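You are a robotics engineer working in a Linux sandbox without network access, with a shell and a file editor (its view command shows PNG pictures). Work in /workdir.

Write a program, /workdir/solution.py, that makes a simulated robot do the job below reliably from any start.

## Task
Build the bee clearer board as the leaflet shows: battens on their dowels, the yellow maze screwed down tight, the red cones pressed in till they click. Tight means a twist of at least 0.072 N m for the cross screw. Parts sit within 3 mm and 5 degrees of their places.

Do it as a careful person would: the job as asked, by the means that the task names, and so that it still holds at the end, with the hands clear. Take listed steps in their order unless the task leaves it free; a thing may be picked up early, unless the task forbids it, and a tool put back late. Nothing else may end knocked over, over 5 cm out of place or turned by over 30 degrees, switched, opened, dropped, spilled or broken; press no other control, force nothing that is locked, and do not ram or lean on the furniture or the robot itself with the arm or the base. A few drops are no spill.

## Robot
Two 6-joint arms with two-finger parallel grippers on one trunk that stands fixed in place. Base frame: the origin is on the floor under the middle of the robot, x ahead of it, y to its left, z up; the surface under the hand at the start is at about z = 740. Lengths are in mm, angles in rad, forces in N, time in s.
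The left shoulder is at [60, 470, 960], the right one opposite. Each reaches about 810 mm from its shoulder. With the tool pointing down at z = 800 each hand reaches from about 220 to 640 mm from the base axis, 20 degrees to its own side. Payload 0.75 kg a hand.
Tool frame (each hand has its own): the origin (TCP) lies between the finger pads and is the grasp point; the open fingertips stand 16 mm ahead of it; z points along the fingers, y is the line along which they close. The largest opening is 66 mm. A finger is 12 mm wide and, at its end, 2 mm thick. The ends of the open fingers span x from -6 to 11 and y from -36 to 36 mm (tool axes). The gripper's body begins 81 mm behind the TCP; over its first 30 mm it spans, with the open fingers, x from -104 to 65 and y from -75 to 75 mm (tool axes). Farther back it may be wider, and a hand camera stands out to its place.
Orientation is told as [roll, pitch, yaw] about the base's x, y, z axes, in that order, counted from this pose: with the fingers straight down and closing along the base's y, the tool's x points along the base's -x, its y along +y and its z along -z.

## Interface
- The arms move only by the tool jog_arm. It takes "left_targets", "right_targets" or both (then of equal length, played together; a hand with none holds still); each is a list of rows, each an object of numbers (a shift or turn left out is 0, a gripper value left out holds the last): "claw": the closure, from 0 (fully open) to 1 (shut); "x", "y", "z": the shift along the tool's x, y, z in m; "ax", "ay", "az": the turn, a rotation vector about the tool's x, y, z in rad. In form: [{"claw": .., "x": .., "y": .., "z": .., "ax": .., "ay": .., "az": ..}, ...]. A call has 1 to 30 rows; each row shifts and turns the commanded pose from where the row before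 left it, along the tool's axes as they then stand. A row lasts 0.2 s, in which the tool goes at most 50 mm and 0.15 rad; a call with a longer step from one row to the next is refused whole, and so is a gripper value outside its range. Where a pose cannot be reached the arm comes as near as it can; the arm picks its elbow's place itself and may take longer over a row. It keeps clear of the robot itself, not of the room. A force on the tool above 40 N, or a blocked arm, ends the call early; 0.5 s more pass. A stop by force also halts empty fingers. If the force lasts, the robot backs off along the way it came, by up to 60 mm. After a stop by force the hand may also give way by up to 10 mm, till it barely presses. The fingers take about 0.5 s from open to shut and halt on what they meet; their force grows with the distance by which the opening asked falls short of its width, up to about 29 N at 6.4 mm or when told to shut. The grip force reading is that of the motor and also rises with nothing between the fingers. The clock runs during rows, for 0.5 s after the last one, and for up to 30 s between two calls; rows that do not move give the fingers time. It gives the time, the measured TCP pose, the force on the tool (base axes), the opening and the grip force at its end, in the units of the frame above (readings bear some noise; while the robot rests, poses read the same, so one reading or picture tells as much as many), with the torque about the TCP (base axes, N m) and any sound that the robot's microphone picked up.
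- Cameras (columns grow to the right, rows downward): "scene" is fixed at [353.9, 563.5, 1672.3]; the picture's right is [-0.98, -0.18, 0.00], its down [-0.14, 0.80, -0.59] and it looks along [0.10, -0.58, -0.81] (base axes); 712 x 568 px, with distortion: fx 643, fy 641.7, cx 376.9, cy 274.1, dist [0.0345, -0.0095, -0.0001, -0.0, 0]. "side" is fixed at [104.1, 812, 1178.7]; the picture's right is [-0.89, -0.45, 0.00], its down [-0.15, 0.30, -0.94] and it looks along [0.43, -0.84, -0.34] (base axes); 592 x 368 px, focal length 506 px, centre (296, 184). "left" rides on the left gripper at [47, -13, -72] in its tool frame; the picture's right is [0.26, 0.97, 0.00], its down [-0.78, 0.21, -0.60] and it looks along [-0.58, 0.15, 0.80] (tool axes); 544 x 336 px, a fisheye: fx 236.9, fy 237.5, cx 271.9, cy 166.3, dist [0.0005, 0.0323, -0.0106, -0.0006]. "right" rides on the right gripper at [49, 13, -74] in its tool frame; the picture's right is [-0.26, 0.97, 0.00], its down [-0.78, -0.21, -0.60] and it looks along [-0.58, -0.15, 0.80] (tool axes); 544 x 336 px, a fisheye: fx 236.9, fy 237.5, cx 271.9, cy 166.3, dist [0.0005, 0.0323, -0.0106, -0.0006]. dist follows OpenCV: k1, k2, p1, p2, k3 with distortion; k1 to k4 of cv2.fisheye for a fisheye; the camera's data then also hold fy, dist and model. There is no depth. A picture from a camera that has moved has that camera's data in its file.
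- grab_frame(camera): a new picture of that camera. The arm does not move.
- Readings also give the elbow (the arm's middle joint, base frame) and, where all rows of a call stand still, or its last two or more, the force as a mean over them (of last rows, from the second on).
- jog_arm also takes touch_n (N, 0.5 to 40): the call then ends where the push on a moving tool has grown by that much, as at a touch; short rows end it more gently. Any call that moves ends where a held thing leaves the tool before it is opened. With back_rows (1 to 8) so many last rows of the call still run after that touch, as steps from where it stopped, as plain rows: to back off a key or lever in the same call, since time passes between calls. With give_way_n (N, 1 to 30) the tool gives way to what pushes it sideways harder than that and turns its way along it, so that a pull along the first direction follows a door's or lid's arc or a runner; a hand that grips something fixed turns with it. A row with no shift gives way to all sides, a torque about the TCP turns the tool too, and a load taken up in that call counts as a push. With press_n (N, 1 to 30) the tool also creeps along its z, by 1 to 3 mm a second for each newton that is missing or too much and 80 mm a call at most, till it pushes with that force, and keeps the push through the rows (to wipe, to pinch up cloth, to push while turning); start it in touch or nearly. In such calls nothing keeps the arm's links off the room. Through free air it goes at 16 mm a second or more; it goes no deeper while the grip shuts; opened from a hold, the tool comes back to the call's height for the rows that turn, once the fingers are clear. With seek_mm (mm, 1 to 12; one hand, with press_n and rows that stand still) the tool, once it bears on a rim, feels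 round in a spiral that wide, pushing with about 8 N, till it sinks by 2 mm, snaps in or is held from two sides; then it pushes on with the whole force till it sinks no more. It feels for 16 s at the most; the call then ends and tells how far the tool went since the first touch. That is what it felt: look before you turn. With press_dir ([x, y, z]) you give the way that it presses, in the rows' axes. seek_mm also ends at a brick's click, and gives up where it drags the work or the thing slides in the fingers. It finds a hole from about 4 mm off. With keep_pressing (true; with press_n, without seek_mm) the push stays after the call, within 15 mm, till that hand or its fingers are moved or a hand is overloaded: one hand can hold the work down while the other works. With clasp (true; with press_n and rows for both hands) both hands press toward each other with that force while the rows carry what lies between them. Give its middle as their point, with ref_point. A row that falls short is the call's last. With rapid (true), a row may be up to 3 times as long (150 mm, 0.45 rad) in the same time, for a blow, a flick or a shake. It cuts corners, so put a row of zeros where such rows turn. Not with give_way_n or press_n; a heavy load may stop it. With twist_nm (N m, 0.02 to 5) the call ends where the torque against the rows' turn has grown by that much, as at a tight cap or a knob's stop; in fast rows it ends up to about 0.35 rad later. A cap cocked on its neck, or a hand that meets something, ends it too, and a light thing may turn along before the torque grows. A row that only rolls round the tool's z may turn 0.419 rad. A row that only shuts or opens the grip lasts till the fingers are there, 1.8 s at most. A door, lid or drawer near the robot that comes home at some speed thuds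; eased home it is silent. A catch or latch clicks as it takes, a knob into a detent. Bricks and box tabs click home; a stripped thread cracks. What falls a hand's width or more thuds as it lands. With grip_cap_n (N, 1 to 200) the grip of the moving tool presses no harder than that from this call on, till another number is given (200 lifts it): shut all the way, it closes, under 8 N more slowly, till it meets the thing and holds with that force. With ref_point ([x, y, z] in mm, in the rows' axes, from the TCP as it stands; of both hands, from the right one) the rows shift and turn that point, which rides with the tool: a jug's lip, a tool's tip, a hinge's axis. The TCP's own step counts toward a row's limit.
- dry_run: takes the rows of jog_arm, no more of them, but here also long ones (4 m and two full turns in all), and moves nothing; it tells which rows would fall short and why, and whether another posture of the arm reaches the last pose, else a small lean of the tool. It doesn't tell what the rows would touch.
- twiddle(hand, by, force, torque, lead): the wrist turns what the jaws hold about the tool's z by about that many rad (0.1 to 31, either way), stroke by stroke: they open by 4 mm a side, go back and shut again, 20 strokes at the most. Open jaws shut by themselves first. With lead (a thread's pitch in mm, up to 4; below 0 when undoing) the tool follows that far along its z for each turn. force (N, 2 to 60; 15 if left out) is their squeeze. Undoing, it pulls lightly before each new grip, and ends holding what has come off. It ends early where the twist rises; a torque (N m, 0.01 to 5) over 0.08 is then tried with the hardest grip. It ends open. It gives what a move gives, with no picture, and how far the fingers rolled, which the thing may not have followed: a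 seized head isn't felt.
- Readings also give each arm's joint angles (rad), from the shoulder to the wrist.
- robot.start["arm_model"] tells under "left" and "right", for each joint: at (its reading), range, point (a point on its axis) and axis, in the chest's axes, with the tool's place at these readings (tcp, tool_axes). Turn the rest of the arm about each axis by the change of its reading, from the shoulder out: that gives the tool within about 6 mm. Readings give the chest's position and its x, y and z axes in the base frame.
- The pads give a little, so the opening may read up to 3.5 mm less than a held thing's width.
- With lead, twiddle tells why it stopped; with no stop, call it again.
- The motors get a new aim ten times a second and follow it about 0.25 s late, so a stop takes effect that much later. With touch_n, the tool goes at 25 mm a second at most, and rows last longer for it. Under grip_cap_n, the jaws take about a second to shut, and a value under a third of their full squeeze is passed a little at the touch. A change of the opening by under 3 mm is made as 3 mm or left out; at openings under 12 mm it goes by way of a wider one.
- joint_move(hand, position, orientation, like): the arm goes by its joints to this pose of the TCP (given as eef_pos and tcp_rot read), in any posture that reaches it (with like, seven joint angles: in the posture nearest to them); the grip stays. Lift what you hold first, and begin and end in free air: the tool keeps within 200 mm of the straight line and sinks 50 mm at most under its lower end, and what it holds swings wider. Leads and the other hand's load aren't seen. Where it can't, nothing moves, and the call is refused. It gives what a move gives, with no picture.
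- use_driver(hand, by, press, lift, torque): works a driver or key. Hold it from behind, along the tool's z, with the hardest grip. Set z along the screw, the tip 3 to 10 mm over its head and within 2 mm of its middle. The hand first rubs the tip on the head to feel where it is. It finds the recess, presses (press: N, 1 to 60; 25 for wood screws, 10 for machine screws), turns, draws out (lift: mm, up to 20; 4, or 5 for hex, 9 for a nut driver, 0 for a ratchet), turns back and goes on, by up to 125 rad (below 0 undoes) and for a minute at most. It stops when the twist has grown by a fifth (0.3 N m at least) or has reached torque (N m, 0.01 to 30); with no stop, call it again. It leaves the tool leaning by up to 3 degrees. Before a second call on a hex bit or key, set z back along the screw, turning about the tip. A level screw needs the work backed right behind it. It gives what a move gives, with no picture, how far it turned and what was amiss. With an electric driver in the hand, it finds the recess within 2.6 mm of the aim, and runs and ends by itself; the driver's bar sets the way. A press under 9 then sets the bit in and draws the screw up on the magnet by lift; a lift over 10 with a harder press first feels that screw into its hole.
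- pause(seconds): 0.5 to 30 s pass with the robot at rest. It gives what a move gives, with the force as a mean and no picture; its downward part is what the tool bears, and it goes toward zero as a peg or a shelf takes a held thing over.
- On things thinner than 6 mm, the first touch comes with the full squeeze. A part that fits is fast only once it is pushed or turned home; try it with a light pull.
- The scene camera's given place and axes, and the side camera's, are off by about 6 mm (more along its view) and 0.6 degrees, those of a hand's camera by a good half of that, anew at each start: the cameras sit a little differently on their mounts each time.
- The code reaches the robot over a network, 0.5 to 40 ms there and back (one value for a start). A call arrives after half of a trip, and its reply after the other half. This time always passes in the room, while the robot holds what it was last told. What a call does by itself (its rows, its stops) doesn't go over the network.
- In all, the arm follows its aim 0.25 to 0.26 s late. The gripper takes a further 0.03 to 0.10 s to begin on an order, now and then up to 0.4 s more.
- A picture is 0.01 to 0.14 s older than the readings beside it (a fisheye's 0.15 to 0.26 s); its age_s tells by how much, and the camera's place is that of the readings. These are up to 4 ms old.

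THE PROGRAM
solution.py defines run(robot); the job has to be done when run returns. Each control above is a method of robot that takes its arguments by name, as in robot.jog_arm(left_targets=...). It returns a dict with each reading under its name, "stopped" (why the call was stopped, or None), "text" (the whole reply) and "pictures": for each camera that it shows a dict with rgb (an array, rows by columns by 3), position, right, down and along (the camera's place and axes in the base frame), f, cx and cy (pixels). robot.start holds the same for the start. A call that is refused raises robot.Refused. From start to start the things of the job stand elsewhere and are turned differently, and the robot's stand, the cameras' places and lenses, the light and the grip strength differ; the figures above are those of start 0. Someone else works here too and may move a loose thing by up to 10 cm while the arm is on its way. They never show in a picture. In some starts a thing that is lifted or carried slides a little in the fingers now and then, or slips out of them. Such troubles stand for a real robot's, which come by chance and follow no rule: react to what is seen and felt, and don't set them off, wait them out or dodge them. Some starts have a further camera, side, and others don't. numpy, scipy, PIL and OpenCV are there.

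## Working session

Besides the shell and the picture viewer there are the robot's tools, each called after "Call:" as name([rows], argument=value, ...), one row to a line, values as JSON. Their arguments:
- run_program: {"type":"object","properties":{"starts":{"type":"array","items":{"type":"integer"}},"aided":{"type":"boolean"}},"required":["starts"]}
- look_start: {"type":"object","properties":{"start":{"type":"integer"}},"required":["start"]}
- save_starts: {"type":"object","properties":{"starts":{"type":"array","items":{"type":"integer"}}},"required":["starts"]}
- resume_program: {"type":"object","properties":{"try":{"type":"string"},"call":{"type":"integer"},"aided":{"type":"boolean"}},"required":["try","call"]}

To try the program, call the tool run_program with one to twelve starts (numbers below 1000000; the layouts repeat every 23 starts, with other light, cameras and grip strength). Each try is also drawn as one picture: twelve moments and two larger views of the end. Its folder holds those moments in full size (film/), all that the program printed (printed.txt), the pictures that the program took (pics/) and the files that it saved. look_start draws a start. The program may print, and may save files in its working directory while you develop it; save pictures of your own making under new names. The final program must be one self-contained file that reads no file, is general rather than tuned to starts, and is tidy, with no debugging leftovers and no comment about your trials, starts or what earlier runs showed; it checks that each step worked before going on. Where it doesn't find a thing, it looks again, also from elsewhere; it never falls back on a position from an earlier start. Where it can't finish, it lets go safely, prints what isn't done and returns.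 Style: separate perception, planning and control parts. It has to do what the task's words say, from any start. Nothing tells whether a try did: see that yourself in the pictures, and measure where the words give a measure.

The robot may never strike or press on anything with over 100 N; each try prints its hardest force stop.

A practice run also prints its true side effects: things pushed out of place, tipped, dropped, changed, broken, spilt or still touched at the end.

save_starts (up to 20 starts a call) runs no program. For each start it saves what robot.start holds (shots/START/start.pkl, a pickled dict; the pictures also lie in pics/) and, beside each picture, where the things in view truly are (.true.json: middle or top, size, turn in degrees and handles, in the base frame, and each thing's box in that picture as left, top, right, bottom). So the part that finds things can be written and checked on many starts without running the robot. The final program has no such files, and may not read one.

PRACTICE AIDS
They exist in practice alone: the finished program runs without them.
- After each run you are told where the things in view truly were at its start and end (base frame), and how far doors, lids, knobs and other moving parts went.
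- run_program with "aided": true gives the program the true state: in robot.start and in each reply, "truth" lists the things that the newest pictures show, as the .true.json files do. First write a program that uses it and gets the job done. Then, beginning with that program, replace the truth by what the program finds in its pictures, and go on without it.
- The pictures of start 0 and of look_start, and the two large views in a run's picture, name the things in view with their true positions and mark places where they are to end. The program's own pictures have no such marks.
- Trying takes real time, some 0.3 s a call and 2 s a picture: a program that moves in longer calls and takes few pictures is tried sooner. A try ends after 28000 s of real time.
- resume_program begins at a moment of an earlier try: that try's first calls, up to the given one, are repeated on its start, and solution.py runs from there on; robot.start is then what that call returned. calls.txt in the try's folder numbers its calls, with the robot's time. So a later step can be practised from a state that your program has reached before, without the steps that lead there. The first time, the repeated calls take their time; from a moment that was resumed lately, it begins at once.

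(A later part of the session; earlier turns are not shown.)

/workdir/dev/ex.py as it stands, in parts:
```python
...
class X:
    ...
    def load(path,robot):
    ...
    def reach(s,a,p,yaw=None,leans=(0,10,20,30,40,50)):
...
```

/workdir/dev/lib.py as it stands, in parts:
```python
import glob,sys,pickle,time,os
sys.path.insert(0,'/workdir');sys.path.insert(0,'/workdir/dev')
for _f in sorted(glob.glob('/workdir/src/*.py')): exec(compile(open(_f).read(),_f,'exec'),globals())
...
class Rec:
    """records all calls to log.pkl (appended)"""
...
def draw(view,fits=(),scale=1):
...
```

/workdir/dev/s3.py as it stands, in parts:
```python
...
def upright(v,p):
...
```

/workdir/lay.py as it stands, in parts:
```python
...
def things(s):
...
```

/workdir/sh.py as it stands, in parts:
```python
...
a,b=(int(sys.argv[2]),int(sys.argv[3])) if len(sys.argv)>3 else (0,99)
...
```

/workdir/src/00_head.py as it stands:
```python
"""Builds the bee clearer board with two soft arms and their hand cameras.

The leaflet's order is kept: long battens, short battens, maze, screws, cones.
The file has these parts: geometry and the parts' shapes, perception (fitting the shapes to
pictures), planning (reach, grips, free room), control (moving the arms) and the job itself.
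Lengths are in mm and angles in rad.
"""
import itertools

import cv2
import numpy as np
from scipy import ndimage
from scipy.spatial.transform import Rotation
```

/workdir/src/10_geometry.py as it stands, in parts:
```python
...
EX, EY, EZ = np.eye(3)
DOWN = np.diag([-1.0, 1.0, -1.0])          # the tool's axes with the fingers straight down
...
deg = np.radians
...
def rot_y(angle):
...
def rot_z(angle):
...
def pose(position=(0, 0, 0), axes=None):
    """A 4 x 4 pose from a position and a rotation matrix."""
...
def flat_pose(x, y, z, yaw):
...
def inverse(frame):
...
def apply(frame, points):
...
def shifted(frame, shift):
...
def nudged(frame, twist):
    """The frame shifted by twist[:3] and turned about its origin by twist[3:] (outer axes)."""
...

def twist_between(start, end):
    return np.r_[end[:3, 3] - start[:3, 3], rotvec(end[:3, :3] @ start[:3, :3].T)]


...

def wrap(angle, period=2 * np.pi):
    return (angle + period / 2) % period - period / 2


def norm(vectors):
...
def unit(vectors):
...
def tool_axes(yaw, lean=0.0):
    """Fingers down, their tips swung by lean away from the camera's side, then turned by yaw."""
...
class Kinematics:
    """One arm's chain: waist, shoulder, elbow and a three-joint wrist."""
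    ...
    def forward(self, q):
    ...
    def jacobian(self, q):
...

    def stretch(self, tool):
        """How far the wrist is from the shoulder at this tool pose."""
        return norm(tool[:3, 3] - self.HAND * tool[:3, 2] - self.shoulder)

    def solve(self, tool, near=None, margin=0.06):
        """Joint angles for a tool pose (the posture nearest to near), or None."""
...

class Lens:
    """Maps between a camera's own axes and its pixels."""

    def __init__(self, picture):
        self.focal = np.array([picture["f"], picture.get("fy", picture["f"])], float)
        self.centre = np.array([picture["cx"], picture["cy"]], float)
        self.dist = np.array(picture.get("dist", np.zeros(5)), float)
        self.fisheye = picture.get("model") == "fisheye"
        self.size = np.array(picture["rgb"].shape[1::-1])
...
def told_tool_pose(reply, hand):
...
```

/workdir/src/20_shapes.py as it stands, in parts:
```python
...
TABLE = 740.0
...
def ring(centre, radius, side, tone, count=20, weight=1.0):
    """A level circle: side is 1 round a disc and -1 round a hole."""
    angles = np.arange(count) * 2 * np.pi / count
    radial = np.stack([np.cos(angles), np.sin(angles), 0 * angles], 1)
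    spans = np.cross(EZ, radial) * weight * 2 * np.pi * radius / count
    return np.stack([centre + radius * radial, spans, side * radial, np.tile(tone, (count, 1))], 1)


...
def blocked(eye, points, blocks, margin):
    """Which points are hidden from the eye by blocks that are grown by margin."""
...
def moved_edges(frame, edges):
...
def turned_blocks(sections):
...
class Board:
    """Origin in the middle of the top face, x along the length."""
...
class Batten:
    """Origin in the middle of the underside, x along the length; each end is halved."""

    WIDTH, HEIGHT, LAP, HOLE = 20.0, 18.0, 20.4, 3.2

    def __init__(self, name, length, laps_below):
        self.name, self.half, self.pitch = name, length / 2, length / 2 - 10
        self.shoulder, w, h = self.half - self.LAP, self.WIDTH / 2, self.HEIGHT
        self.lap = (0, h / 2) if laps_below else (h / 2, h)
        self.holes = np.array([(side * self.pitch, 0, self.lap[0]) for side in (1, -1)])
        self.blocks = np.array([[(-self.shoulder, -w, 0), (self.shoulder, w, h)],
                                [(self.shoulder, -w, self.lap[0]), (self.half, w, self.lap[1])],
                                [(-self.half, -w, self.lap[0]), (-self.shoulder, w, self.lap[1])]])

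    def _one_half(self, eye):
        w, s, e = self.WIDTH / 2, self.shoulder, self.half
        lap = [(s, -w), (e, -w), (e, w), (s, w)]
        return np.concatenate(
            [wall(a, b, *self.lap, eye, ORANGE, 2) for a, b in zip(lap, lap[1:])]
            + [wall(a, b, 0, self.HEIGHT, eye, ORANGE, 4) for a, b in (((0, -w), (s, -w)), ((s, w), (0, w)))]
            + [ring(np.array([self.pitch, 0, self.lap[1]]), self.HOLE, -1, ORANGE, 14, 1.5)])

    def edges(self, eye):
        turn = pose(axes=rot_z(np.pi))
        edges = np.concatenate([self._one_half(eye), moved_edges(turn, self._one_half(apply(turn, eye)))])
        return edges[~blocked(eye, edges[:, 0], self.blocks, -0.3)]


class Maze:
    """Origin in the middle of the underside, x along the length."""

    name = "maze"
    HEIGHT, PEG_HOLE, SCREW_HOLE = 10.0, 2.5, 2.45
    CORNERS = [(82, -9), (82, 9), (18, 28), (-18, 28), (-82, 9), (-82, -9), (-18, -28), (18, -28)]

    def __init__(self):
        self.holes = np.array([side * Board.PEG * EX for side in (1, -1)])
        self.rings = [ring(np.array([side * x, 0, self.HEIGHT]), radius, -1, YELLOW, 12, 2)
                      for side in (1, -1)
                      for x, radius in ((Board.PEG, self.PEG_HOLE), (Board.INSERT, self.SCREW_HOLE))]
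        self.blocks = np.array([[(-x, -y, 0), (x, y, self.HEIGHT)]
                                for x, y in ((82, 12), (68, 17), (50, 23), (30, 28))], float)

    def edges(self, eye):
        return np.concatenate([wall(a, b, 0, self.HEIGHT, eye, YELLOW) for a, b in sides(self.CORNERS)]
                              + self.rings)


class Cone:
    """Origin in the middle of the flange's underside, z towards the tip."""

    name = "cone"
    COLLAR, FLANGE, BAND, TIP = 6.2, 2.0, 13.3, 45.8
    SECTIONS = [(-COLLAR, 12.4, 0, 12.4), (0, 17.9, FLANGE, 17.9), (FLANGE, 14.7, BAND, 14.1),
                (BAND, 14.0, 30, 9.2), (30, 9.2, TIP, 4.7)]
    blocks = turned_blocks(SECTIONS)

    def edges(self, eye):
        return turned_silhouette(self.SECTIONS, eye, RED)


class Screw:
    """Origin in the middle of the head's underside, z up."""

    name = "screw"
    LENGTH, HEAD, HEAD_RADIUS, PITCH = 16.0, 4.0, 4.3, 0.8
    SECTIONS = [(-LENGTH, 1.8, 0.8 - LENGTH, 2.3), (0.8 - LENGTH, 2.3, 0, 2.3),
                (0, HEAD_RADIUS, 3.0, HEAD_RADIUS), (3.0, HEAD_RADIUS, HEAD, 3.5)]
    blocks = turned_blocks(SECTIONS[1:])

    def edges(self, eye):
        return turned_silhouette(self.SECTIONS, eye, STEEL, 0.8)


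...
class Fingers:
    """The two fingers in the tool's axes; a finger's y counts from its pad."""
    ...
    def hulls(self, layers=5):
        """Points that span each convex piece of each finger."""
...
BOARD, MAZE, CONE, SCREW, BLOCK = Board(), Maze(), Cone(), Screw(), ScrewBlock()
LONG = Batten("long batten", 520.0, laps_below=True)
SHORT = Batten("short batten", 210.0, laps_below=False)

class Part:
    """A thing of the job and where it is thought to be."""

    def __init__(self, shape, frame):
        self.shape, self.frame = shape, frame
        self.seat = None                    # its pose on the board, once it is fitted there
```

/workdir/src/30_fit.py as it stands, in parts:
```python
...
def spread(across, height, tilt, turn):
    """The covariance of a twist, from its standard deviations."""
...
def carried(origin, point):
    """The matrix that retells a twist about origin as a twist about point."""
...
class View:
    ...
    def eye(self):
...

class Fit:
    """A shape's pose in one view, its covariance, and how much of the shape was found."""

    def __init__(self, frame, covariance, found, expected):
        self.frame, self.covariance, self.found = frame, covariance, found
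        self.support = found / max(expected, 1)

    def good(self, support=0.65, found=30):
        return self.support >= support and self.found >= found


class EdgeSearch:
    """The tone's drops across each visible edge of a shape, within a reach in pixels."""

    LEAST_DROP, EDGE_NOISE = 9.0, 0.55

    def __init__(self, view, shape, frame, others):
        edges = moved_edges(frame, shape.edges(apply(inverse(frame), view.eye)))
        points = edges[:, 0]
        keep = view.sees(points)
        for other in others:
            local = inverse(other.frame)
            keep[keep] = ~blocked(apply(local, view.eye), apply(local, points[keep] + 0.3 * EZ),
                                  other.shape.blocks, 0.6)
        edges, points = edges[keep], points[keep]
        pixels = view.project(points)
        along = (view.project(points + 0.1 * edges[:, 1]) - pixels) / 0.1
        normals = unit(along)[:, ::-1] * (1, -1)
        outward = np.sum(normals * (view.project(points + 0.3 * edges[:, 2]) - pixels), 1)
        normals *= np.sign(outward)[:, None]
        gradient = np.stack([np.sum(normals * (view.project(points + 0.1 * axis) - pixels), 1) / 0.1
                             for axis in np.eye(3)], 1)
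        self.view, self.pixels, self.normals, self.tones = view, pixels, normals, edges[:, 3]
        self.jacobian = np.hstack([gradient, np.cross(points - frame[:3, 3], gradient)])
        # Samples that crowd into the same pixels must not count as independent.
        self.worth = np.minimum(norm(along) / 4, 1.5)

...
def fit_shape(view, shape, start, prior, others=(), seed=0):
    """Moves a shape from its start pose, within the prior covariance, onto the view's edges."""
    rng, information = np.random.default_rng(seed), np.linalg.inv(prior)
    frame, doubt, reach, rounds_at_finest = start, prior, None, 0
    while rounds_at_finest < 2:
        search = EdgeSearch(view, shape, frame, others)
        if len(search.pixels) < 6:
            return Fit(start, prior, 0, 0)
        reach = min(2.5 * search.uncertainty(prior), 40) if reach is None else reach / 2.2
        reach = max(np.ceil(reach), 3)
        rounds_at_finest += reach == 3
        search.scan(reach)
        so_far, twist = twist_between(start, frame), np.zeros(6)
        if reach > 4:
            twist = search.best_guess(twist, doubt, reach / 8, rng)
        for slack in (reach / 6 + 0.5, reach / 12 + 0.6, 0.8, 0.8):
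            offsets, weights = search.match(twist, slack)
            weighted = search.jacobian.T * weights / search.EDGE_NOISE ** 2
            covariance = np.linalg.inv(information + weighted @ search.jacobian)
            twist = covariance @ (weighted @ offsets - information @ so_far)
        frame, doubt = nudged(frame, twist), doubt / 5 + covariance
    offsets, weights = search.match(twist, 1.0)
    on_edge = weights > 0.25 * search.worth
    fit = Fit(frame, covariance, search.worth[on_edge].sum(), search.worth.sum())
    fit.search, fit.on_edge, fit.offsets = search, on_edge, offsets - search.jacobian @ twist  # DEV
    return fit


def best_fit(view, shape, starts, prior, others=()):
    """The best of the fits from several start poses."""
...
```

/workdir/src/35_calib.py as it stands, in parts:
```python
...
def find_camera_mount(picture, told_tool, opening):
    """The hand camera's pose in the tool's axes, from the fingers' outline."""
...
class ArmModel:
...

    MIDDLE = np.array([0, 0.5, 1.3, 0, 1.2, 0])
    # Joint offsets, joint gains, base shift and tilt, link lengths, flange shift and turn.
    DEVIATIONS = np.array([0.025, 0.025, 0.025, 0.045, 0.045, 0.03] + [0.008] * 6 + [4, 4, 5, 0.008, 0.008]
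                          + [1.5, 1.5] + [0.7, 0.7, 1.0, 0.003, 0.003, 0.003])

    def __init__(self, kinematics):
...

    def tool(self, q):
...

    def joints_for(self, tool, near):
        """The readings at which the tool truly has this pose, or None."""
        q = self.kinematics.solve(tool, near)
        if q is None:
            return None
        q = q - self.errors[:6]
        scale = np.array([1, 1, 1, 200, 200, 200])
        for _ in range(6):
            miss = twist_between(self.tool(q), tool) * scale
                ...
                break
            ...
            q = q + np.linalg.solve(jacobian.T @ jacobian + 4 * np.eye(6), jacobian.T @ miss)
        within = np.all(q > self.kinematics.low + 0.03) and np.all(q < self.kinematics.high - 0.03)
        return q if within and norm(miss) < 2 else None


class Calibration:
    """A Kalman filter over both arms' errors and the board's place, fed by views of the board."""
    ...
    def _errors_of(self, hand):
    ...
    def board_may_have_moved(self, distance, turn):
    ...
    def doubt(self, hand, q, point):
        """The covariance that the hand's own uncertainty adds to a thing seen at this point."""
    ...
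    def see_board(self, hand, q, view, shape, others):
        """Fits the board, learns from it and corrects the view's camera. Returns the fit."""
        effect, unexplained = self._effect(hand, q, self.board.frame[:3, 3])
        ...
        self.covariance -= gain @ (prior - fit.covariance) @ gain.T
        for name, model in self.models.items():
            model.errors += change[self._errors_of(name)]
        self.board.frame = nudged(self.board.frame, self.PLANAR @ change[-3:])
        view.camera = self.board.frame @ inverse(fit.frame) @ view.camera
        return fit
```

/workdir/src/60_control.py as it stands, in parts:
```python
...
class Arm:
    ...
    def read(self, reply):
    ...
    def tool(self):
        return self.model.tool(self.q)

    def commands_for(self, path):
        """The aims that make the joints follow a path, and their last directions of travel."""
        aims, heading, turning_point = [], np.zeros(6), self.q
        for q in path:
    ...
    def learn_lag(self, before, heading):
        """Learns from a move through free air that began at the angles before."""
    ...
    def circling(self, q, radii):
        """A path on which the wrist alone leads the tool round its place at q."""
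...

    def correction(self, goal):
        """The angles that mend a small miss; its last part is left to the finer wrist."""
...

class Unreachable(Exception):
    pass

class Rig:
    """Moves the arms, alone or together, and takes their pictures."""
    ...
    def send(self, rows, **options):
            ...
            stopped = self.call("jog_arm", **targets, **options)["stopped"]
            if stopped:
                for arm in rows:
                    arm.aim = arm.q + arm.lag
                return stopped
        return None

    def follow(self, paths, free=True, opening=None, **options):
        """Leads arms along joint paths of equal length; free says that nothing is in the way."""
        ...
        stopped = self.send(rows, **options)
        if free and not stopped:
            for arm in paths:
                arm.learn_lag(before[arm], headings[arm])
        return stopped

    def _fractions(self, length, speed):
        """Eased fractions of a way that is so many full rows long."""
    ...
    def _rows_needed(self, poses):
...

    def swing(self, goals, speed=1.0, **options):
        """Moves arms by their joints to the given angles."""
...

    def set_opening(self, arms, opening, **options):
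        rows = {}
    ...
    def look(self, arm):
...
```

```bash
cd /workdir; cp -r src src_old; python - <<'E'
s=open('src/10_geometry.py').read()
a=s.index('    def stretch(self, tool):');b=s.index('class Lens:')
s=s[:a]+'''    def postures(self, tools):
        """The joint angles for tool poses, and how far each puts the wrist from the shoulder."""
        wrist = tools[..., :3, 3] - self.HAND * tools[..., :3, 2] - self.shoulder
        upper, span = norm(self.UPPER), norm(wrist)
        bend = np.arccos(np.clip((span ** 2 - upper ** 2 - self.FORE ** 2) / (2 * upper * self.FORE), -1, 1))
        kink = np.arctan2(self.UPPER[0], self.UPPER[2])
        waist = np.arctan2(wrist[..., 1], wrist[..., 0])
        lift = (np.arctan2(norm(wrist[..., :2]), wrist[..., 2]) - kink
                - np.arctan2(self.FORE * np.sin(bend), upper + self.FORE * np.cos(bend)))
        fore = Rotation.from_euler("ZY", np.stack([waist, lift + bend + kink], -1).reshape(-1, 2))
        rest = fore.inv().as_matrix().reshape(*waist.shape, 3, 3) @ tools[..., :3, :3]
        return np.stack([waist, lift, bend + kink, np.arctan2(rest[..., 1, 2], rest[..., 0, 2]),
                         np.arccos(np.clip(rest[..., 2, 2], -1, 1)),
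                         np.arctan2(rest[..., 2, 1], -rest[..., 2, 0])], -1), span


'''+s[b:]
s=s.replace('''def twist_between(start, end):''','''def raised(frame, height):
    return shifted(frame, height * EZ)


def twist_between(start, end):''')
s=s.replace('''def wrap(angle''','''def heading_of(vector):
    return np.arctan2(vector[1], vector[0])


def tilt_of(frame):
    return np.arccos(np.clip(frame[2, 2], -1, 1))


def circle(count):
    return np.arange(count) * 2 * np.pi / count


def wrap(angle''')
open('src/10_geometry.py','w').write(s)

s=open('src/35_calib.py').read()
s=s.replace('''    def joints_for(self, tool, near):
        """The readings at which the tool truly has this pose, or None."""
        q = self.kinematics.solve(tool, near)
        if q is None:
            return None
        q = q - self.errors[:6]
        scale = np.array([1, 1, 1, 200, 200, 200])
        for _ in range(6):''','''    def joints_for(self, tool):
        """The readings at which the tool truly has this pose, or None."""
        q = self.kinematics.postures(tool)[0] - self.errors[:6]
        q[2] = max(q[2], self.STRAIGHT + 0.15)
        scale = np.array([1, 1, 1, 200, 200, 200])
        for _ in range(8):''')
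s=s.replace('''        within = np.all(q > self.kinematics.low + 0.03) and np.all(q < self.kinematics.high - 0.03)
        return q if within and norm(miss) < 2 else None''','''        within = np.all(q > self.kinematics.low + 0.03) and np.all(q < self.kinematics.high - 0.03)
        return q if within and q[2] > self.STRAIGHT + 0.08 and norm(miss) < 2 else None''')
s=s.replace('''    MIDDLE = np.array([0, 0.5, 1.3, 0, 1.2, 0])
''','''    MIDDLE = np.array([0, 0.5, 1.3, 0, 1.2, 0])
    STRAIGHT = np.arctan2(Kinematics.UPPER[0], Kinematics.UPPER[2])     # the outstretched elbow
''')
s=s.replace('''        """Fits the board, learns from it and corrects the view's camera. Returns the fit."""''','''        """Fits the board and learns from it. The fit tells where this hand will meet the board."""''')
s=s.replace('''        for name, model in self.models.items():
            model.errors += change[self._errors_of(name)]
        self.board.frame = nudged(self.board.frame, self.PLANAR @ change[-3:])
        view.camera = self.board.frame @ inverse(fit.frame) @ view.camera
        return fit''','''        for name, model in self.models.items():
            model.errors += change[self._errors_of(name)]
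        self.board.frame = nudged(self.board.frame, self.PLANAR @ change[-3:])
        camera = self.models[hand].tool(q) @ self.models[hand].mount
        fit.frame, view.camera = camera @ inverse(view.camera) @ fit.frame, camera
        return fit''')
open('src/35_calib.py','w').write(s)

s=open('src/20_shapes.py').read()
s=s.replace("angles = np.arange(count) * 2 * np.pi / count","angles = circle(count)")
a=s.index('class Part:')
s=s[:a]+'''class Lump:
    """Something that is only to be kept clear of."""

    name = "obstacle"

    def __init__(self, low, high):
        self.blocks = np.array([[low, high]], float)


class Part:
    """A thing and where it is thought to be. It may ride on a carrier: the board or a hand."""

    def __init__(self, shape, frame):
        self.shape, self.local, self.carrier = shape, frame, None
        self.seat = None                    # its place on the board, once it is fitted there

    @property
    def frame(self):
        return self.local if self.carrier is None else self.carrier.frame @ self.local

    @frame.setter
    def frame(self, frame):
        self.local = frame if self.carrier is None else inverse(self.carrier.frame) @ frame

    def ride(self, carrier):
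        frame, self.carrier = self.frame, carrier
        self.frame = frame


def hidden(eye, points, parts):
    """Which points the parts hide from the eye, or touch; the board only hides."""
    result = np.zeros(len(points), bool)
    for part in parts:
        local = inverse(part.frame)
        result |= blocked(apply(local, eye), apply(local, points), part.shape.blocks,
                          -0.9 if part.shape is BOARD else 0.9)
    return result


class Assembly:
    """The board with the parts that are fitted to it, as one shape."""

    def __init__(self, fitted):
        self.pieces = [Part(BOARD, pose())] + [Part(part.shape, part.local) for part in fitted]

    def edges(self, eye):
        visible = []
        for piece in self.pieces:
            if piece.shape not in (CONE, SCREW):
                edges = moved_edges(piece.frame, piece.shape.edges(apply(inverse(piece.frame), eye)))
                others = [other for other in self.pieces if other is not piece]
                visible.append(edges[~hidden(eye, edges[:, 0], others)])
        return np.concatenate(visible)
'''
s=s.replace('''    COLLAR, FLANGE, BAND, TIP = 6.2, 2.0, 13.3, 45.8
''','''    COLLAR, FLANGE, BAND, TIP = 6.2, 2.0, 13.3, 45.8
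    LYING_TILT, LYING_HEIGHT = deg(106.5), 17.0
''')
open('src/20_shapes.py','w').write(s)

s=open('src/30_fit.py').read()
s=s.replace('''        for other in others:
            local = inverse(other.frame)
            keep[keep] = ~blocked(apply(local, view.eye), apply(local, points[keep] + 0.3 * EZ),
                                  other.shape.blocks, 0.6)
''','''        keep[keep] = ~hidden(view.eye, points[keep], others)
''')
a=s.index('class Fit:');b=s.index('class EdgeSearch:')
s=s[:a]+'''class Fit:
    """A shape's pose in one view, its covariance, and how much of the shape was found.

    The support is the share of the expected edges that were found; weakest is that share among
    the edges that fix the level direction which is supported least.
    """

    def __init__(self, frame, covariance, search=None, on_edge=None):
        self.frame, self.covariance = frame, covariance
        self.found = self.support = self.weakest = 0.0
        if search is not None:
            self.found = search.worth[on_edge].sum()
            self.support = self.found / max(search.worth.sum(), 1)
            level = unit(search.jacobian[:, :2]) * np.sqrt(search.worth)[:, None]
            got, expected = level[on_edge].T @ level[on_edge], level.T @ level + 0.5 * np.eye(2)
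            self.weakest = np.linalg.eigvals(np.linalg.solve(expected, got)).real.min()

    def good(self, support=0.65, found=30):
        return self.support >= support and self.found >= found


'''+s[b:]
s=s.replace("return Fit(start, prior, 0, 0)","return Fit(start, prior)")
s=s.replace("fit = Fit(frame, covariance, search.worth[on_edge].sum(), search.worth.sum())","fit = Fit(frame, covariance, search, on_edge)")
open('src/30_fit.py','w').write(s)
E
cat > src/50_plan.py <<'E'
# ======================================================================================
# Planning: free room and reach
# ======================================================================================

def box_points(low, high, step):
    """Points on a box's faces."""
    axes = [np.linspace(a, b, int(np.ceil((b - a) / step)) + 1) for a, b in zip(low, high)]
    points = np.stack(np.meshgrid(*axes), -1).reshape(-1, 3)
    return points[(np.isclose(points, low) | np.isclose(points, high)).any(1)]


@functools.cache
def outline_points(shape):
    return np.concatenate([box_points(low, high, 12) for low, high in shape.blocks])


@functools.cache
def hand_points(opening):
    """Points on the hand in the tool's axes, and the room that each of them wants to spare."""
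    fingers = np.concatenate(Fingers(opening).hulls(12)[:2] + Fingers(opening).hulls(2)[2:])
    body = np.concatenate([box_points((-104, -75, -111), (65, 75, -81), 18),
                           box_points((36, -34, -100), (66, 34, -64), 15),
                           box_points((-45, -45, -240), (45, 45, -111), 45)])
    return np.concatenate([fingers, body]), np.r_[np.zeros(len(fingers)), np.full(len(body), 6.0)]


class Room:
    """The table top and all that stands on it or next to it."""

    WALL_GAP = 25.0

    def __init__(self):
        self.things = []
        self.front, self.right = 0.0, -1000.0       # the table's edges
        self.trunk = Part(Lump((-400, -700, 0), (205, 700, 840)), pose())

    def of(self, shape):
        return [thing for thing in self.things if thing.shape is shape]

    def gaps(self, points, ignore=()):
        """How far each point is from the nearest thing, the table aside."""
        gaps = points[:, 1] - (self.right - self.WALL_GAP)
        for thing in self.things + [self.trunk]:
            if thing in ignore:
                continue
            local, blocks = apply(inverse(thing.frame), points), thing.shape.blocks
            near = np.all((local > blocks[:, 0].min(0) - 60) & (local < blocks[:, 1].max(0) + 60), 1)
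            if near.any():
                beyond = np.maximum(blocks[:, None, 0] - local[near], local[near] - blocks[:, None, 1])
                distances = norm(np.maximum(beyond, 0)) + np.minimum(beyond.max(-1), 0)
                gaps[near] = np.minimum(gaps[near], distances.min(0))
        return np.minimum(gaps, 60)

    def hand_gap(self, tool, opening, ignore=()):
        points, spare = hand_points(round(opening))
        points = apply(tool, points)
        return (np.minimum(self.gaps(points, ignore), points[:, 2] - TABLE) - spare).min()

    def part_gap(self, part, frame, ignore=()):
        return self.gaps(apply(frame, outline_points(part.shape)), [part, *ignore]).min()

    def on_table(self, points, margin):
        return np.all(points[..., :2] > (self.front + margin, self.right + margin), -1)


def strain(kinematics, tools):
    """How ill tool poses suit an arm; infinite for those out of its reach."""
    q, span = kinematics.postures(tools)
    swivel, bend, roll = np.abs(q[..., 3]), q[..., 4], np.abs(q[..., 5])
    excess = np.stack([(span - 555) / 20, (290 - span) / 30, (0.6 - bend) / 0.17, (bend - 1.7) / 0.17,
                       (swivel - 0.4) / 0.8, (roll - 2.2) / 0.28], -1)
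    return np.where(excess.max(-1) > 2.15, np.inf, np.square(np.maximum(excess, 0)).sum(-1))


def crowding(gap):
    """The cost of a gap between the fingers and their neighbours; a light brush is allowed."""
    return np.inf if gap < -3 else max(2.5 - gap, 0) ** 2 / 2


def looking_at(kinematics, point, distance, turn=0.0):
    """An easy tool pose from which the hand's camera sees the point, or None."""
    heading = heading_of(point - kinematics.shoulder)
    outward = rot_z(heading)
    axes = [outward @ rot_y(-lean) @ rot_z(turn) @ DOWN for lean in deg(np.arange(-20, 50, 5))]
    tools = np.array([pose(point - own @ (np.array([48, 0, -74]) + distance * unit(np.array([-0.45, 0, 0.9]))), own)
                      for own in axes])
    costs = strain(kinematics, tools) + 4 * (1 + tools[:, 2, 2]) + np.where(tools[:, 2, 3] < TABLE + 90, np.inf, 0)
    return tools[costs.argmin()] if np.isfinite(costs.min()) else None


def route(arm, goal, room, load):
    """Joint angles that lead to the goal, with the shoulder lifted on the way as far as is needed."""
    ignore = [] if load is None else [load]

    def gap(q):
        tool = arm.model.tool(q)
        hand = room.hand_gap(tool, arm.opening, ignore)
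        if load is None:
            return hand
        points = apply(tool @ load.local, outline_points(load.shape))
        return min(hand, room.gaps(points, ignore).min(), points[:, 2].min() - TABLE)

    steps = 3 + int(np.abs(goal - arm.q) @ (600, 600, 500, 200, 200, 150) / 35)
    wanted = min(15, gap(arm.q) - 2, gap(goal) - 2) if steps < 6 else 15
    best = (-np.inf, None)
    for lift in (0, 0.03, 0.06, 0.1, 0.15, 0.22, 0.3):
        ends = np.array([arm.q, goal]) - lift * np.eye(6)[1]
        least = min(map(gap, np.linspace(*ends, steps)))
        best = max(best, (least - 20 * lift, lift))
        if least >= wanted:
            break
    return [goal] if best[1] == 0 else [*(np.array([arm.q, goal]) - best[1] * np.eye(6)[1]), goal]


# ======================================================================================
# Planning: grips and moves
# ======================================================================================

Grip = collections.namedtuple("Grip", "tool opening cost")        # the tool in the part's axes
Move = collections.namedtuple("Move", "cost arm grip target")


def fingertips_at(point, axes):
    """The tool pose at which the fingertips' lowest corner is level with the point."""
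    corner = 5.5 * abs(axes[2, 0]) * EZ
    return pose(point + corner - axes @ (Fingers.PAD_MIDDLE, 0, Fingers.TIP), axes)


def batten_grips(batten, insets=(44,)):
    """Grips across a batten, with the camera over the nearer end."""
    return [Grip(fingertips_at(rot_z(turn) @ (inset - batten.half, 0, 3.5), tool_axes(turn, deg(lean))),
                 opening, ((lean - 10) / 18) ** 2 + (inset - insets[0]) / 40 + (32 - opening) / 6)
            for turn in (0, np.pi) for lean in range(-30, 51, 10) for inset in insets
            for opening in (32, 26)]


def maze_grips():
    return [Grip(fingertips_at(np.array([x, 0, 2.5]), tool_axes(turn, deg(lean))), 65,
                 (lean / 18) ** 2 + abs(x) / 20)
            for turn in (0, np.pi) for lean in range(-30, 41, 10) for x in (0, -10, 10)]


def screw_grips():
    return [Grip(fingertips_at(-0.8 * EZ, tool_axes(turn, deg(lean))), 20, (lean / 18) ** 2)
            for turn in circle(24) for lean in range(0, 46, 4)]


def standing_cone_grips():
    """Grips from above that bring the fingertips down on the flange."""
    return [Grip(fingertips_at((Cone.FLANGE + 1.0) * EZ, tool_axes(turn, deg(lean))), 44, (lean / 8) ** 2)
            for turn in circle(24) for lean in range(0, 21, 4)]


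def lying_cone_grip(turn, lean, roll=0.0, cost=0.0):
    """A grip on the band. With turn pi the camera is on the tip's side."""
    axes = rot_z(roll) @ rot_y(-Cone.LYING_TILT) @ tool_axes(turn, lean)
    return Grip(pose(10.5 * EZ - axes @ (Fingers.PAD_MIDDLE, 0, 10.5), axes), 46, cost)


def carrying_cone_grips():
    return [lying_cone_grip(turn, deg(lean), deg(roll), (lean / 25) ** 2 + (roll / 12) ** 2)
            for turn in (0, np.pi) for lean in range(-40, 51, 10) for roll in range(-30, 31, 10)]


def righting_cone_grips():
    """Grips from the tip's side, so that the cone can be swung upright."""
    return [lying_cone_grip(np.pi, deg(50)), lying_cone_grip(0, deg(-40), cost=1.0)]


def lying_cone(point, heading):
    """A cone that lies with its band over a point of a level face, the tip towards heading."""
    axes = rot_z(heading) @ rot_y(Cone.LYING_TILT)
    return pose(point + Cone.LYING_HEIGHT * EZ - 10 * axes[:, 2] * (1, 1, 0), axes)


def teetering_cone(point, heading, tilt):
    """A cone on its collar's rim, from where it falls upright."""
    axes = rot_z(heading) @ rot_y(tilt)
    return pose(point + Cone.COLLAR * axes[:, 2] + 12.4 * np.sin(tilt) * EZ, axes)


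def best_move(arms, room, part, grips, targets, extra=None, start=None, accept=None):
    """The easiest way for one of the arms to take the part to one of the targets, or None.

    Extra adds a cost to each target; accept may turn a target down; start replaces the part's pose.
    """
    start, targets = part.frame if start is None else start, np.array(targets)
    tools = np.array([grip.tool for grip in grips])
    costs = np.full((len(arms), len(grips), len(targets)), np.inf)
    for a, arm in enumerate(arms):
        taking = strain(arm.kinematics, start @ tools) + [grip.cost for grip in grips]
        for g in np.flatnonzero(np.isfinite(taking)):
            taking[g] += crowding(room.hand_gap(start @ tools[g], grips[g].opening, [part]))
            if np.isfinite(taking[g]):
                costs[a, g] = taking[g] + strain(arm.kinematics, targets @ tools[g])
    costs += 0 if extra is None else np.array(extra)
    best, accepted = Move(np.inf, None, None, None), {}
    for index in np.argsort(costs, axis=None)[:1500]:
        a, g, t = np.unravel_index(index, costs.shape)
        if costs[a, g, t] >= best.cost - 0.2:
            break
        if accept is not None and not accepted.setdefault(t, t not in accepted and accept(targets[t])):
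            continue
        cost = costs[a, g, t] + crowding(room.hand_gap(targets[t] @ tools[g], grips[g].opening, [part]))
        if cost < best.cost:
            best = Move(cost, arms[a], grips[g], targets[t])
    return best if best.arm is not None else None
E
sed -i 's/^import itertools/import collections\nimport functools\nimport itertools/' src/00_head.py
```

```text
(no output)
```

```bash
cd /workdir; python - <<'E'
s=open('src/60_control.py').read()
a=s.index('    def correction(self, goal):');b=s.index('class Unreachable')
s=s[:a]+'''    def misses(self, goal, points):
        """How far points that ride on the tool are from where the goal has them."""
        return apply(goal, points) - apply(self.tool, points)

    def correction(self, goal, points):
        """The angles that mend a small miss; its last part is left to the finer wrist."""
        tool = self.tool
        weights = np.vstack([np.diag([1, 1, 0.6]) @ carried(tool[:3, 3], point)[:3] / np.sqrt(len(points))
                             for point in apply(tool, points)] + [np.eye(6)[3:] * [[50], [50], [100]]])
        miss = weights @ twist_between(tool, goal)
        jacobian = weights @ self.kinematics.jacobian(self.q + self.model.errors[:6])
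        used = np.ones(6, bool)
        for least in (self.LEAST_STEP * [1, 1, 1, 0, 0, 0], self.LEAST_STEP, None):
            step, part = np.zeros(6), jacobian[:, used]
            step[used] = np.linalg.solve(part.T @ part + 30 * np.eye(used.sum()), part.T @ miss)
            if least is not None:
                used &= np.abs(step) >= least
        return self.q + step

    def joints_for(self, tool):
        q = self.model.joints_for(tool)
        if q is None:
            raise Mishap(f"the {self.hand} arm cannot reach {tool[:3, 3].round()}")
        return q


class Mishap(Exception):
    """A step went otherwise than planned; it may be tried again."""


'''+s[s.index('class Rig:'):]
s=s.replace('''        return self.model.tool(self.q)

''','''        return self.model.tool(self.q)

    frame = tool                            # as the carrier of a part

''',1)
s=s.replace('''        if free and not stopped:
            for arm in paths:
                arm.learn_lag(before[arm], headings[arm])
        return stopped
''','''        if stopped:
            raise Mishap(stopped)
        for arm in paths if free else ():
            arm.learn_lag(before[arm], headings[arm])
''')
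a=s.index('    def swing(self');b=s.index('    def set_opening')
s=s[:a]+'''    def _joint_paths(self, legs, speed):
        """Paths of equal length for legs (from, to) of each arm."""
        length = max(max(self._rows_needed([arm.kinematics.forward(q) for q in np.linspace(*leg, 9)]),
                         np.abs(leg[1] - leg[0]).max() / 0.2) for arm, leg in legs.items())
        fractions = self._fractions(length, speed)
        return {arm: [a + f * (b - a) for f in fractions] for arm, (a, b) in legs.items()}

    def swing(self, goals, speed=1.0, **options):
        """Moves arms by their joints to the given angles."""
        self.follow(self._joint_paths({arm: (arm.q, goal) for arm, goal in goals.items()}, speed), **options)

    def swing_through(self, arm, stations, speed=1.0, **options):
        legs = zip([arm.q] + stations, stations)
        self.follow({arm: [q for leg in legs for q in self._joint_paths({arm: leg}, speed)[arm]]}, **options)

    def glide(self, goals, speed=1.0, **options):
        """Moves tools in straight lines to the given poses; two of them keep their distance."""
        length = max(self._rows_needed([arm.tool, goal]) for arm, goal in goals.items())
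        start, end = (np.mean([tool[:3, 3] for tool in tools], 0)
                      for tools in ([arm.tool for arm in goals], goals.values()))
        paths = {}
        for arm, goal in goals.items():
            tool = arm.tool
            turn = twist_between(tool, goal)[3:]
            lever, last_lever = tool[:3, 3] - start, rot(-turn) @ (goal[:3, 3] - end)
            paths[arm] = [arm.joints_for(pose(
                start + f * (end - start) + rot(f * turn) @ (lever + f * (last_lever - lever)),
                rot(f * turn) @ tool[:3, :3])) for f in self._fractions(length, speed)]
        self.follow(paths, **options)

    def settle(self, goals, across=0.7, height=1.2, points=None, tries=6):
        """Mends what is left of a move until points on the tools are at their goals."""
        points = points or dict.fromkeys(goals, [Fingers.TIP * EZ])
        for _ in range(tries):
            misses = {arm: arm.misses(goal, points[arm]) for arm, goal in goals.items()}
            off = [arm for arm, miss in misses.items()
                   if norm(miss[:, :2]).max() > across or abs(miss[:, 2].mean()) > height]
            if not off:
                return
            self.swing({arm: arm.correction(goals[arm], points[arm]) for arm in off})

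'''+s[b:]
open('src/60_control.py','w').write(s)
E
cat > src/65_sight.py <<'E'
# ======================================================================================
# Control: looking
# ======================================================================================

class Sight:
    """Looks through the hand cameras and keeps the things' poses up to date."""

    IN_HAND = np.diag(np.square([2.0, 0.7, 2.0, 0.03, 0.06, 0.025]))

    def __init__(self, rig, room):
        self.rig, self.room = rig, room
        self.board = Part(BOARD, None)
        self.calibration = Calibration({hand: arm.model for hand, arm in rig.arms.items()}, self.board)

    def board_was_touched(self):
        self.calibration.board_may_have_moved(2.0, 0.006)

    def board_in(self, arm, view):
        """The board's pose as this hand will meet it."""
        others = [thing for thing in self.room.things if thing is not self.board]
        assembly = Assembly([thing for thing in others if thing.seat is not None])
        loose = [thing for thing in others if thing.seat is None]
        for distance, turn in ((0.3, 0.001), (8.0, 0.03)):
            self.calibration.board_may_have_moved(distance, turn)
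            fit = self.calibration.see_board(arm.hand, arm.q, view, assembly, loose)
            note("board", view, fit, self.board.frame)  # DEV
            if fit.good():
                return fit.frame
        raise Mishap("the board is not seen where it was")

    def _fit(self, view, part, start, prior, pivot):
        lever = carried(pivot, start[:3, 3])
        others = [thing for thing in self.room.things if thing is not part]
        fit = best_fit(view, part.shape, [start] * 3, lever @ prior @ lever.T, others)
        note(part.shape.name, view, fit, start)  # DEV
        if not fit.good(0.6, 10) or fit.weakest < 0.35:
            raise Mishap(f"the {part.shape.name} is not seen where it was")
        return fit.frame

    def resting(self, arm, view, part, across=2.5, turn=0.03):
        """The pose of a part that lies about where it is thought to."""
        pivot = arm.tool[:3, 3] * (1, 1, 0) + part.frame[2, 3] * EZ
        turn *= 4 if part.shape is CONE else 1
        prior = spread(across, 0.5, 0.02 if part.shape is CONE else 0.004, turn)
        if part.shape is CONE:
            pivot = part.frame[:3, 3]
        prior += self.calibration.doubt(arm.hand, arm.q, pivot)
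        part.frame = squared_up(part.shape, self._fit(view, part, part.frame, prior, pivot))
        return part.frame

    def held(self, arm, view, part, grip):
        """The tool's pose in the axes of the part that it holds, which was about grip."""
        axes = np.kron(np.eye(2), arm.tool[:3, :3])
        for widening in (1, 9):
            try:
                frame = self._fit(view, part, arm.tool @ inverse(grip), widening * axes @ self.IN_HAND @ axes.T,
                                  apply(arm.tool, (Fingers.PAD_MIDDLE, 0, 10)))
                return inverse(frame) @ arm.tool
            except Mishap:
                if widening > 1:
                    raise
E
cat >> src/20_shapes.py <<'E'


def squared_up(shape, frame):
    """The pose, with a tilted cone spun about its axis till its y is level."""
    if shape is not CONE or tilt_of(frame) < 0.15:
        return frame
    return pose(frame[:3, 3], rot_z(heading_of(frame[:3, 2])) @ rot_y(tilt_of(frame)))
E
cat > src/70_hands.py <<'E'
# ======================================================================================
# Control: taking, carrying and fitting parts
# ======================================================================================

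class Hold:
    """A part in one hand or in both, with each tool's pose in the part's axes."""

    def __init__(self, part, grips):
        self.part, self.arms = part, list(grips)
        self.grips = {arm: grip.tool for arm, grip in grips.items()}
        self.opening = min(grip.opening for grip in grips.values())
        self.widths = {arm: arm.opening for arm in grips}
        part.carrier, part.seat = self.arms[0], None
        self.regrip(self.arms[0], self.grips[self.arms[0]])

    def regrip(self, arm, grip):
        self.grips[arm] = grip
        self.part.local = inverse(self.grips[self.arms[0]])

    def tools(self, frame):
        """The tools' poses that bring the part to this pose."""
        return {arm: frame @ grip for arm, grip in self.grips.items()}

    def slipped(self):
        return [arm for arm, width in self.widths.items() if arm.opening < 0.55 * width]


def all_raised(tools, height):
    return {arm: raised(tool, height) for arm, tool in tools.items()}


class Hands:
    """The basic things that the hands do with parts."""

    HOVER, LIFT, CARRYING_SPEED = 38.0, 32.0, 0.7

    def __init__(self, rig, room, sight):
        self.rig, self.room, self.sight = rig, room, sight
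        self.hold = None

    def travel(self, arm, tool, opening=None):
        """Takes a tool to a pose, over whatever is in the way."""
        load = self.hold.part if self.hold and arm in self.hold.arms else None
        stations = route(arm, arm.joints_for(tool), self.room, load)
        self.rig.swing_through(arm, stations, self.CARRYING_SPEED if load else 1.0, opening=opening)

    def rise(self, arms, height):
        self.rig.glide({arm: raised(arm.tool, height) for arm in arms})

    def park(self, arm):
        """Moves a hand up and aside, out of the other's way."""
        rest = pose(arm.kinematics.shoulder * (0, 0.9, 0) + (370, 0, 960), DOWN)
        if norm(arm.tool[:3, 3] - rest[:3, 3]) > 30:
            self.travel(arm, rest)

    def make_room_for(self, arms):
        for arm in self.rig.arms.values():
            if arm not in arms:
                self.park(arm)

    def reach_round(self, part, grips):
        """Brings open fingers round a part, having looked at it from close by."""
        self.make_room_for(grips)
        expected = {arm: part.frame @ grip.tool for arm, grip in grips.items()}
        for arm, grip in grips.items():
            self.travel(arm, raised(expected[arm], self.HOVER), grip.opening)
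        goals = {}
        for arm, grip in grips.items():
            view = self.rig.look(arm)
            fitted = part.seat is not None
            frame = self.sight.board_in(arm, view) @ part.local if fitted else self.sight.resting(arm, view, part)
            goals[arm] = frame @ grip.tool
        if any(norm(arm.misses(goal, [np.zeros(3)])[0, :2]) > 3 for arm, goal in goals.items()):
            self.rig.glide(all_raised(goals, 24))
        self.rig.glide(all_raised(goals, 7))
        self.rig.glide(goals, free=False)
        self.rig.settle(goals, 1.1, 1.1, tries=4)
        note("reached", [twist_between(arm.tool, goal) * [1, 1, 1, 1e3, 1e3, 1e3] for arm, goal in goals.items()])  # DEV

    def shut_on(self, arms, shape):
        self.rig.set_opening(arms, 0, grip_cap_n=20 if shape is CONE else 200)
        note("shut", [arm.opening for arm in arms], [self.rig.reply[a.hand + "_gripper_force"] for a in arms])  # DEV
        if not all(shape.GRIPPED[0] < arm.opening < shape.GRIPPED[1] for arm in arms):
            raise Mishap(f"the fingers did not close on the {shape.name}")

    def take(self, part, grips):
        self.reach_round(part, grips)
        self.shut_on(grips, part.shape)
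        self.hold = Hold(part, grips)
        self.rise(grips, self.LIFT)
        self.check_hold()

    def check_hold(self):
        if self.hold.slipped():
            raise Mishap(f"the {self.hold.part.shape.name} slipped from the fingers")

    def carry(self, frame):
        """Takes the held part to a pose."""
        tools = self.hold.tools(frame)
        if len(tools) == 1:
            self.travel(*tools.popitem())
        else:
            start = self.hold.part.frame
            height = max(start[2, 3], frame[2, 3], TABLE + Board.THICK + Board.DOWEL_HEIGHT + 14)
            for station in (raised(start, height - start[2, 3]), raised(frame, height - frame[2, 3])):
                self.rig.glide(self.hold.tools(station), self.CARRYING_SPEED)
            self.rig.glide(tools)
        self.check_hold()

    def release(self, carrier=None):
        """Opens the fingers and draws them up."""
        hold, self.hold = self.hold, None
        hold.part.ride(carrier)
        self.rig.set_opening(hold.arms, hold.opening)
        self.rise(hold.arms, self.HOVER)

    def put_down(self, frame, carrier=None):
        """Sets the held part down at a pose and lets go of it."""
        hold = self.hold
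        self.carry(raised(frame, 22))
        for arm in hold.arms:
            hold.regrip(arm, self.sight.held(arm, self.rig.look(arm), hold.part, hold.grips[arm]))
        self.rig.glide(hold.tools(raised(frame, 6)))
        self.rig.glide(hold.tools(raised(frame, -0.7)), free=False)
        note("put", twist_between(frame, hold.part.frame) * [1, 1, 1, 1e3, 1e3, 1e3])  # DEV
        self.release(carrier)
        hold.part.frame = frame
        self.sight.board_was_touched()

    def _aim(self, seat):
        """Looks at the held part and the board. Returns the tools' poses that seat the part."""
        hold, goals = self.hold, {}
        for arm in hold.arms:
            view = self.rig.look(arm)
            hold.regrip(arm, self.sight.held(arm, view, hold.part, hold.grips[arm]))
            goals[arm] = self.sight.board_in(arm, view) @ seat @ hold.grips[arm]
        return goals

    def _mating_points(self):
        """For each hand the points of the held part that it has to aim, in its tool's axes."""
        points = {arm: apply(inverse(grip), self.hold.part.shape.holes) for arm, grip in self.hold.grips.items()}
        if len(points) == 1:
            return points
        return {arm: own[[norm(own).argmin()]] for arm, own in points.items()}

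    def mate(self, seat, depth):
        """Lowers the held part onto its seat on the board; it has to slide in by depth."""
        hold = self.hold
        self.carry(raised(self.sight.board.frame @ seat, depth + 14))
        goals = self._aim(seat)
        for attempt in range(6):
            self.rig.glide(all_raised(goals, depth + 3.5))
            goals, points = self._aim(seat), self._mating_points()

            def heights():
                return {arm: -arm.misses(goals[arm], points[arm])[:, 2].mean() for arm in hold.arms}

            self.rig.settle(all_raised(goals, depth + 3), 0.55, 1.5, points)
            note("over", [arm.misses(goals[arm], points[arm]) for arm in hold.arms])  # DEV
            self.rig.glide(all_raised(goals, depth - 4), 0.1, free=False)
            note("down", [arm.misses(goals[arm], points[arm]) for arm in hold.arms], [a.force for a in hold.arms])  # DEV
            self.sight.board_was_touched()
            if max(heights().values()) > depth - 2.2:
                radii = [0.6, 1, 1.3, 1.5] + [1.6] * 5 + [2.2] * 6 + [1.5, 0.7, 0]
                self.rig.follow({arm: arm.circling(arm.joints_for(raised(goals[arm], depth - 4)), radii)
                                 for arm in hold.arms}, free=False)
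                note("circled", [arm.misses(goals[arm], points[arm]) for arm in hold.arms], [a.force for a in hold.arms])  # DEV
            self.check_hold()
            if max(heights().values()) <= depth - 2.2:
                self.rig.glide(all_raised(goals, -2), 0.15, free=False)
                note("home", [arm.misses(goals[arm], points[arm]) for arm in hold.arms], [a.force for a in hold.arms])  # DEV
                return goals
            self.rig.glide(all_raised(goals, depth + 8))
        raise Mishap(f"the {hold.part.shape.name} does not go onto its seat")
E
python - <<'E'
s=open('/workdir/src/20_shapes.py').read()
s=s.replace('''    WIDTH, HEIGHT, LAP, HOLE = 20.0, 18.0, 20.4, 3.2
''','''    WIDTH, HEIGHT, LAP, HOLE = 20.0, 18.0, 20.4, 3.2
    GRIPPED = (14, 22)
''')
s=s.replace('''    HEIGHT, PEG_HOLE, SCREW_HOLE = 10.0, 2.5, 2.45
''','''    HEIGHT, PEG_HOLE, SCREW_HOLE = 10.0, 2.5, 2.45
    GRIPPED = (50, 58)
''')
s=s.replace('''    blocks = turned_blocks(SECTIONS)

''','''    GRIPPED = (22, 38)
    blocks, holes = turned_blocks(SECTIONS), np.array([-COLLAR * EZ])

''')
s=s.replace('''    blocks = turned_blocks(SECTIONS[1:])
''','''    GRIPPED = (5.5, 10)
    blocks, holes = turned_blocks(SECTIONS[1:]), np.array([-LENGTH * EZ])
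''')
s=s.replace('''class Lump:''','''class Lump:''')
open('/workdir/src/20_shapes.py','w').write(s)
E
cat > dev/ex.py <<'E'
from lib import *
import lib
class X:
    """experiment harness: aided start, calibrated arms, checkpoints"""
    def __init__(s,robot):
        s.robot=Rec(robot);s.rig=Rig(s.robot);s.L,s.R=s.rig.arms['left'],s.rig.arms['right'];st=robot.start
        s.room=Room();s.sight=Sight(s.rig,s.room);s.hands=Hands(s.rig,s.room,s.sight);s.board=s.sight.board;s.cal=s.sight.calibration
        s.truth0=st['truth'];b=[t for t in st['truth'] if t['name']=='clearer board'][0]
        s.board.frame=flat_pose(b['centre'][0],b['centre'][1],749,deg(b['yaw']+180));s.room.things.append(s.board)
        s.cal.board_may_have_moved(2,0.01);s.room.front=b['centre'][0]-280;s.room.right=b['centre'][1]-480
        for h,a in s.rig.arms.items(): a.model.mount,f=find_camera_mount(st['pictures'][h],told_tool_pose(st,h),66)
        for t in st['truth']:
            sh={'long batten':LONG,'short batten':SHORT,'escape maze':MAZE}.get(t['name'])
            if sh: s.room.things.append(Part(sh,flat_pose(*t['centre'][:2],740,deg(t['yaw']))))
        s.calls0=0;lib.STATE['x']=s
    def save(s,name):
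        r=s.robot;s.robot=s.rig.robot=None;c=s.calls0;s.calls0+=r.n
        dump(s,name+'.ck');open('checkpoints.txt','a').write(f'{name} {s.calls0}\n');s.calls0=c;s.robot=s.rig.robot=r
    @staticmethod
    def load(path,robot):
        s=undump('/workdir/runs/'+path+'.ck');s.robot=s.rig.robot=Rec(robot);lib.STATE['x']=s;return s
    def calibrate(s):
        s.hands.park(s.L);s.hands.park(s.R);B=s.board.frame
        for a in (s.R,s.L):
            sg=1 if a is s.L else -1
            for (x,y,d,turn) in ((150,0,300,0),(170,60,220,0.7),(200,-20,200,-0.7),(120,30,190,0),(240,70,220,1.2)):
                P=looking_at(a.kinematics,apply(B,(sg*x,y,0)),d,turn)
                if P is None: continue
                s.hands.travel(a,P);s.sight.board_in(a,s.rig.look(a))
            s.hands.park(a)
    def text(s):
        r=s.rig.reply;return ' | '.join(l for l in r['text'].split('\n') if not l.startswith(('left','right','chest','time_s')))
    def cone(s,a,c):
        c=np.array([*c,740.]);s.hands.travel(a,looking_at(a.kinematics,c,190));v=s.rig.look(a)
        f=max([fit_shape(v,CONE,lying_cone(c,k),spread(6,1.5,0.03,0.25)) for k in circle(12)],key=lambda f:f.found*f.support);note('cone',v,f,f.frame)
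        p=Part(CONE,squared_up(CONE,f.frame));s.room.things.append(p);return p
E
cat >> dev/lib.py <<'E'
STATE={'k':0}
def note(label,*a):
    x=STATE.get('x');n=(x.robot.n+x.calls0) if x else 0
    if a and isinstance(a[0],View):
        view,fit=a[0],(a[1] if len(a)>1 else None);os.makedirs('v',exist_ok=True);STATE['k']+=1;k=STATE['k']
        cv2.imwrite(f'v/{k:03d}{label[:6].replace(" ","")}.jpg',draw(view,[fit] if fit else []),[1,93])
        a=(f'#{k}',)+(('%.2f %d w%.2f'%(fit.support,fit.found,fit.weakest),twist_between(a[2],fit.frame)*[1,1,1,1e3,1e3,1e3]) if fit else ())
    def f(v):
        if isinstance(v,np.ndarray): return '('+' '.join('%.1f'%u for u in v.ravel())+')'
        if isinstance(v,(list,tuple)): return ' '.join(map(f,v))
        return '%.2f'%v if isinstance(v,float) else str(v)
    with open('log.txt','a') as o: print(f'[{n}]',label,f(a),file=o)
SHARED=dict(BOARD=BOARD,MAZE=MAZE,CONE=CONE,SCREW=SCREW,BLOCK=BLOCK,LONG=LONG,SHORT=SHORT)
def dump(o,path):
    class P(pickle.Pickler):
        def persistent_id(s,v): return next((k for k,u in SHARED.items() if u is v),None)
    with open(path,'wb') as f: P(f).dump(o)
def undump(path):
    class U(pickle.Unpickler):
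        def persistent_load(s,k): return SHARED[k]
    return U(open(path,'rb')).load()
E
sed -i 's/\*\.png/*.jpg/' sh.py
cat > solution.py <<'E'
import sys;sys.path.insert(0,'/workdir/dev')
from ex import *
def run(robot):
    x=X(robot);x.calibrate();x.save('cal');H=x.hands;room=x.room
    def both(part,target):
        if part.frame[:3,0]@target[:3,0]<0: part.frame=part.frame@pose(axes=rot_z(np.pi))
        G=batten_grips(LONG);out={}
        for a in (x.L,x.R):
            m=best_move([a],room,part,[g for g in G if (apply(part.frame,g.tool[:3,3])[1]>part.frame[1,3])==(a is x.L)],[target]);out[a]=m.grip;note('grip',m.cost,m.grip.opening,np.degrees(tilt_of(DOWN@m.grip.tool[:3,:3])))
        return out
    def seat_long(part,y):
        seat=pose((0,y,0));H.take(part,both(part,x.board.frame@seat));H.mate(seat,17);H.release(x.board)
        for a in (x.L,x.R): v=x.rig.look(a);B=x.sight.board_in(a,v);note('seated?',twist_between(B@seat,x.sight.resting(a,v,part))*[1,1,1,1e3,1e3,1e3])
        part.seat=part.local=seat
    near,far=sorted(room.of(LONG),key=lambda p:p.frame[0,3])
    seat_long(far,95);x.save('first')
    T=x.board.frame@pose((0,-10-25,0));H.take(near,both(near,T));H.put_down(T,x.board);x.save('parked')
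    T=flat_pose(430,-120,749,deg(90));G=both(far,T@far.seat);H.reach_round(far,G);H.shut_on(G,LONG)
    x.rig.glide({a:T@inverse(x.board.frame)@a.tool for a in G},0.3,free=False);x.board.frame=T;x.cal.board_may_have_moved(4,0.015)
    x.rig.set_opening(G,32);H.rise(G,38)
    for a in G: x.sight.board_in(a,x.rig.look(a))
    x.save('pulled')
    seat_long(near,-95);x.save('longs')
E
```

```text
(no output)
```

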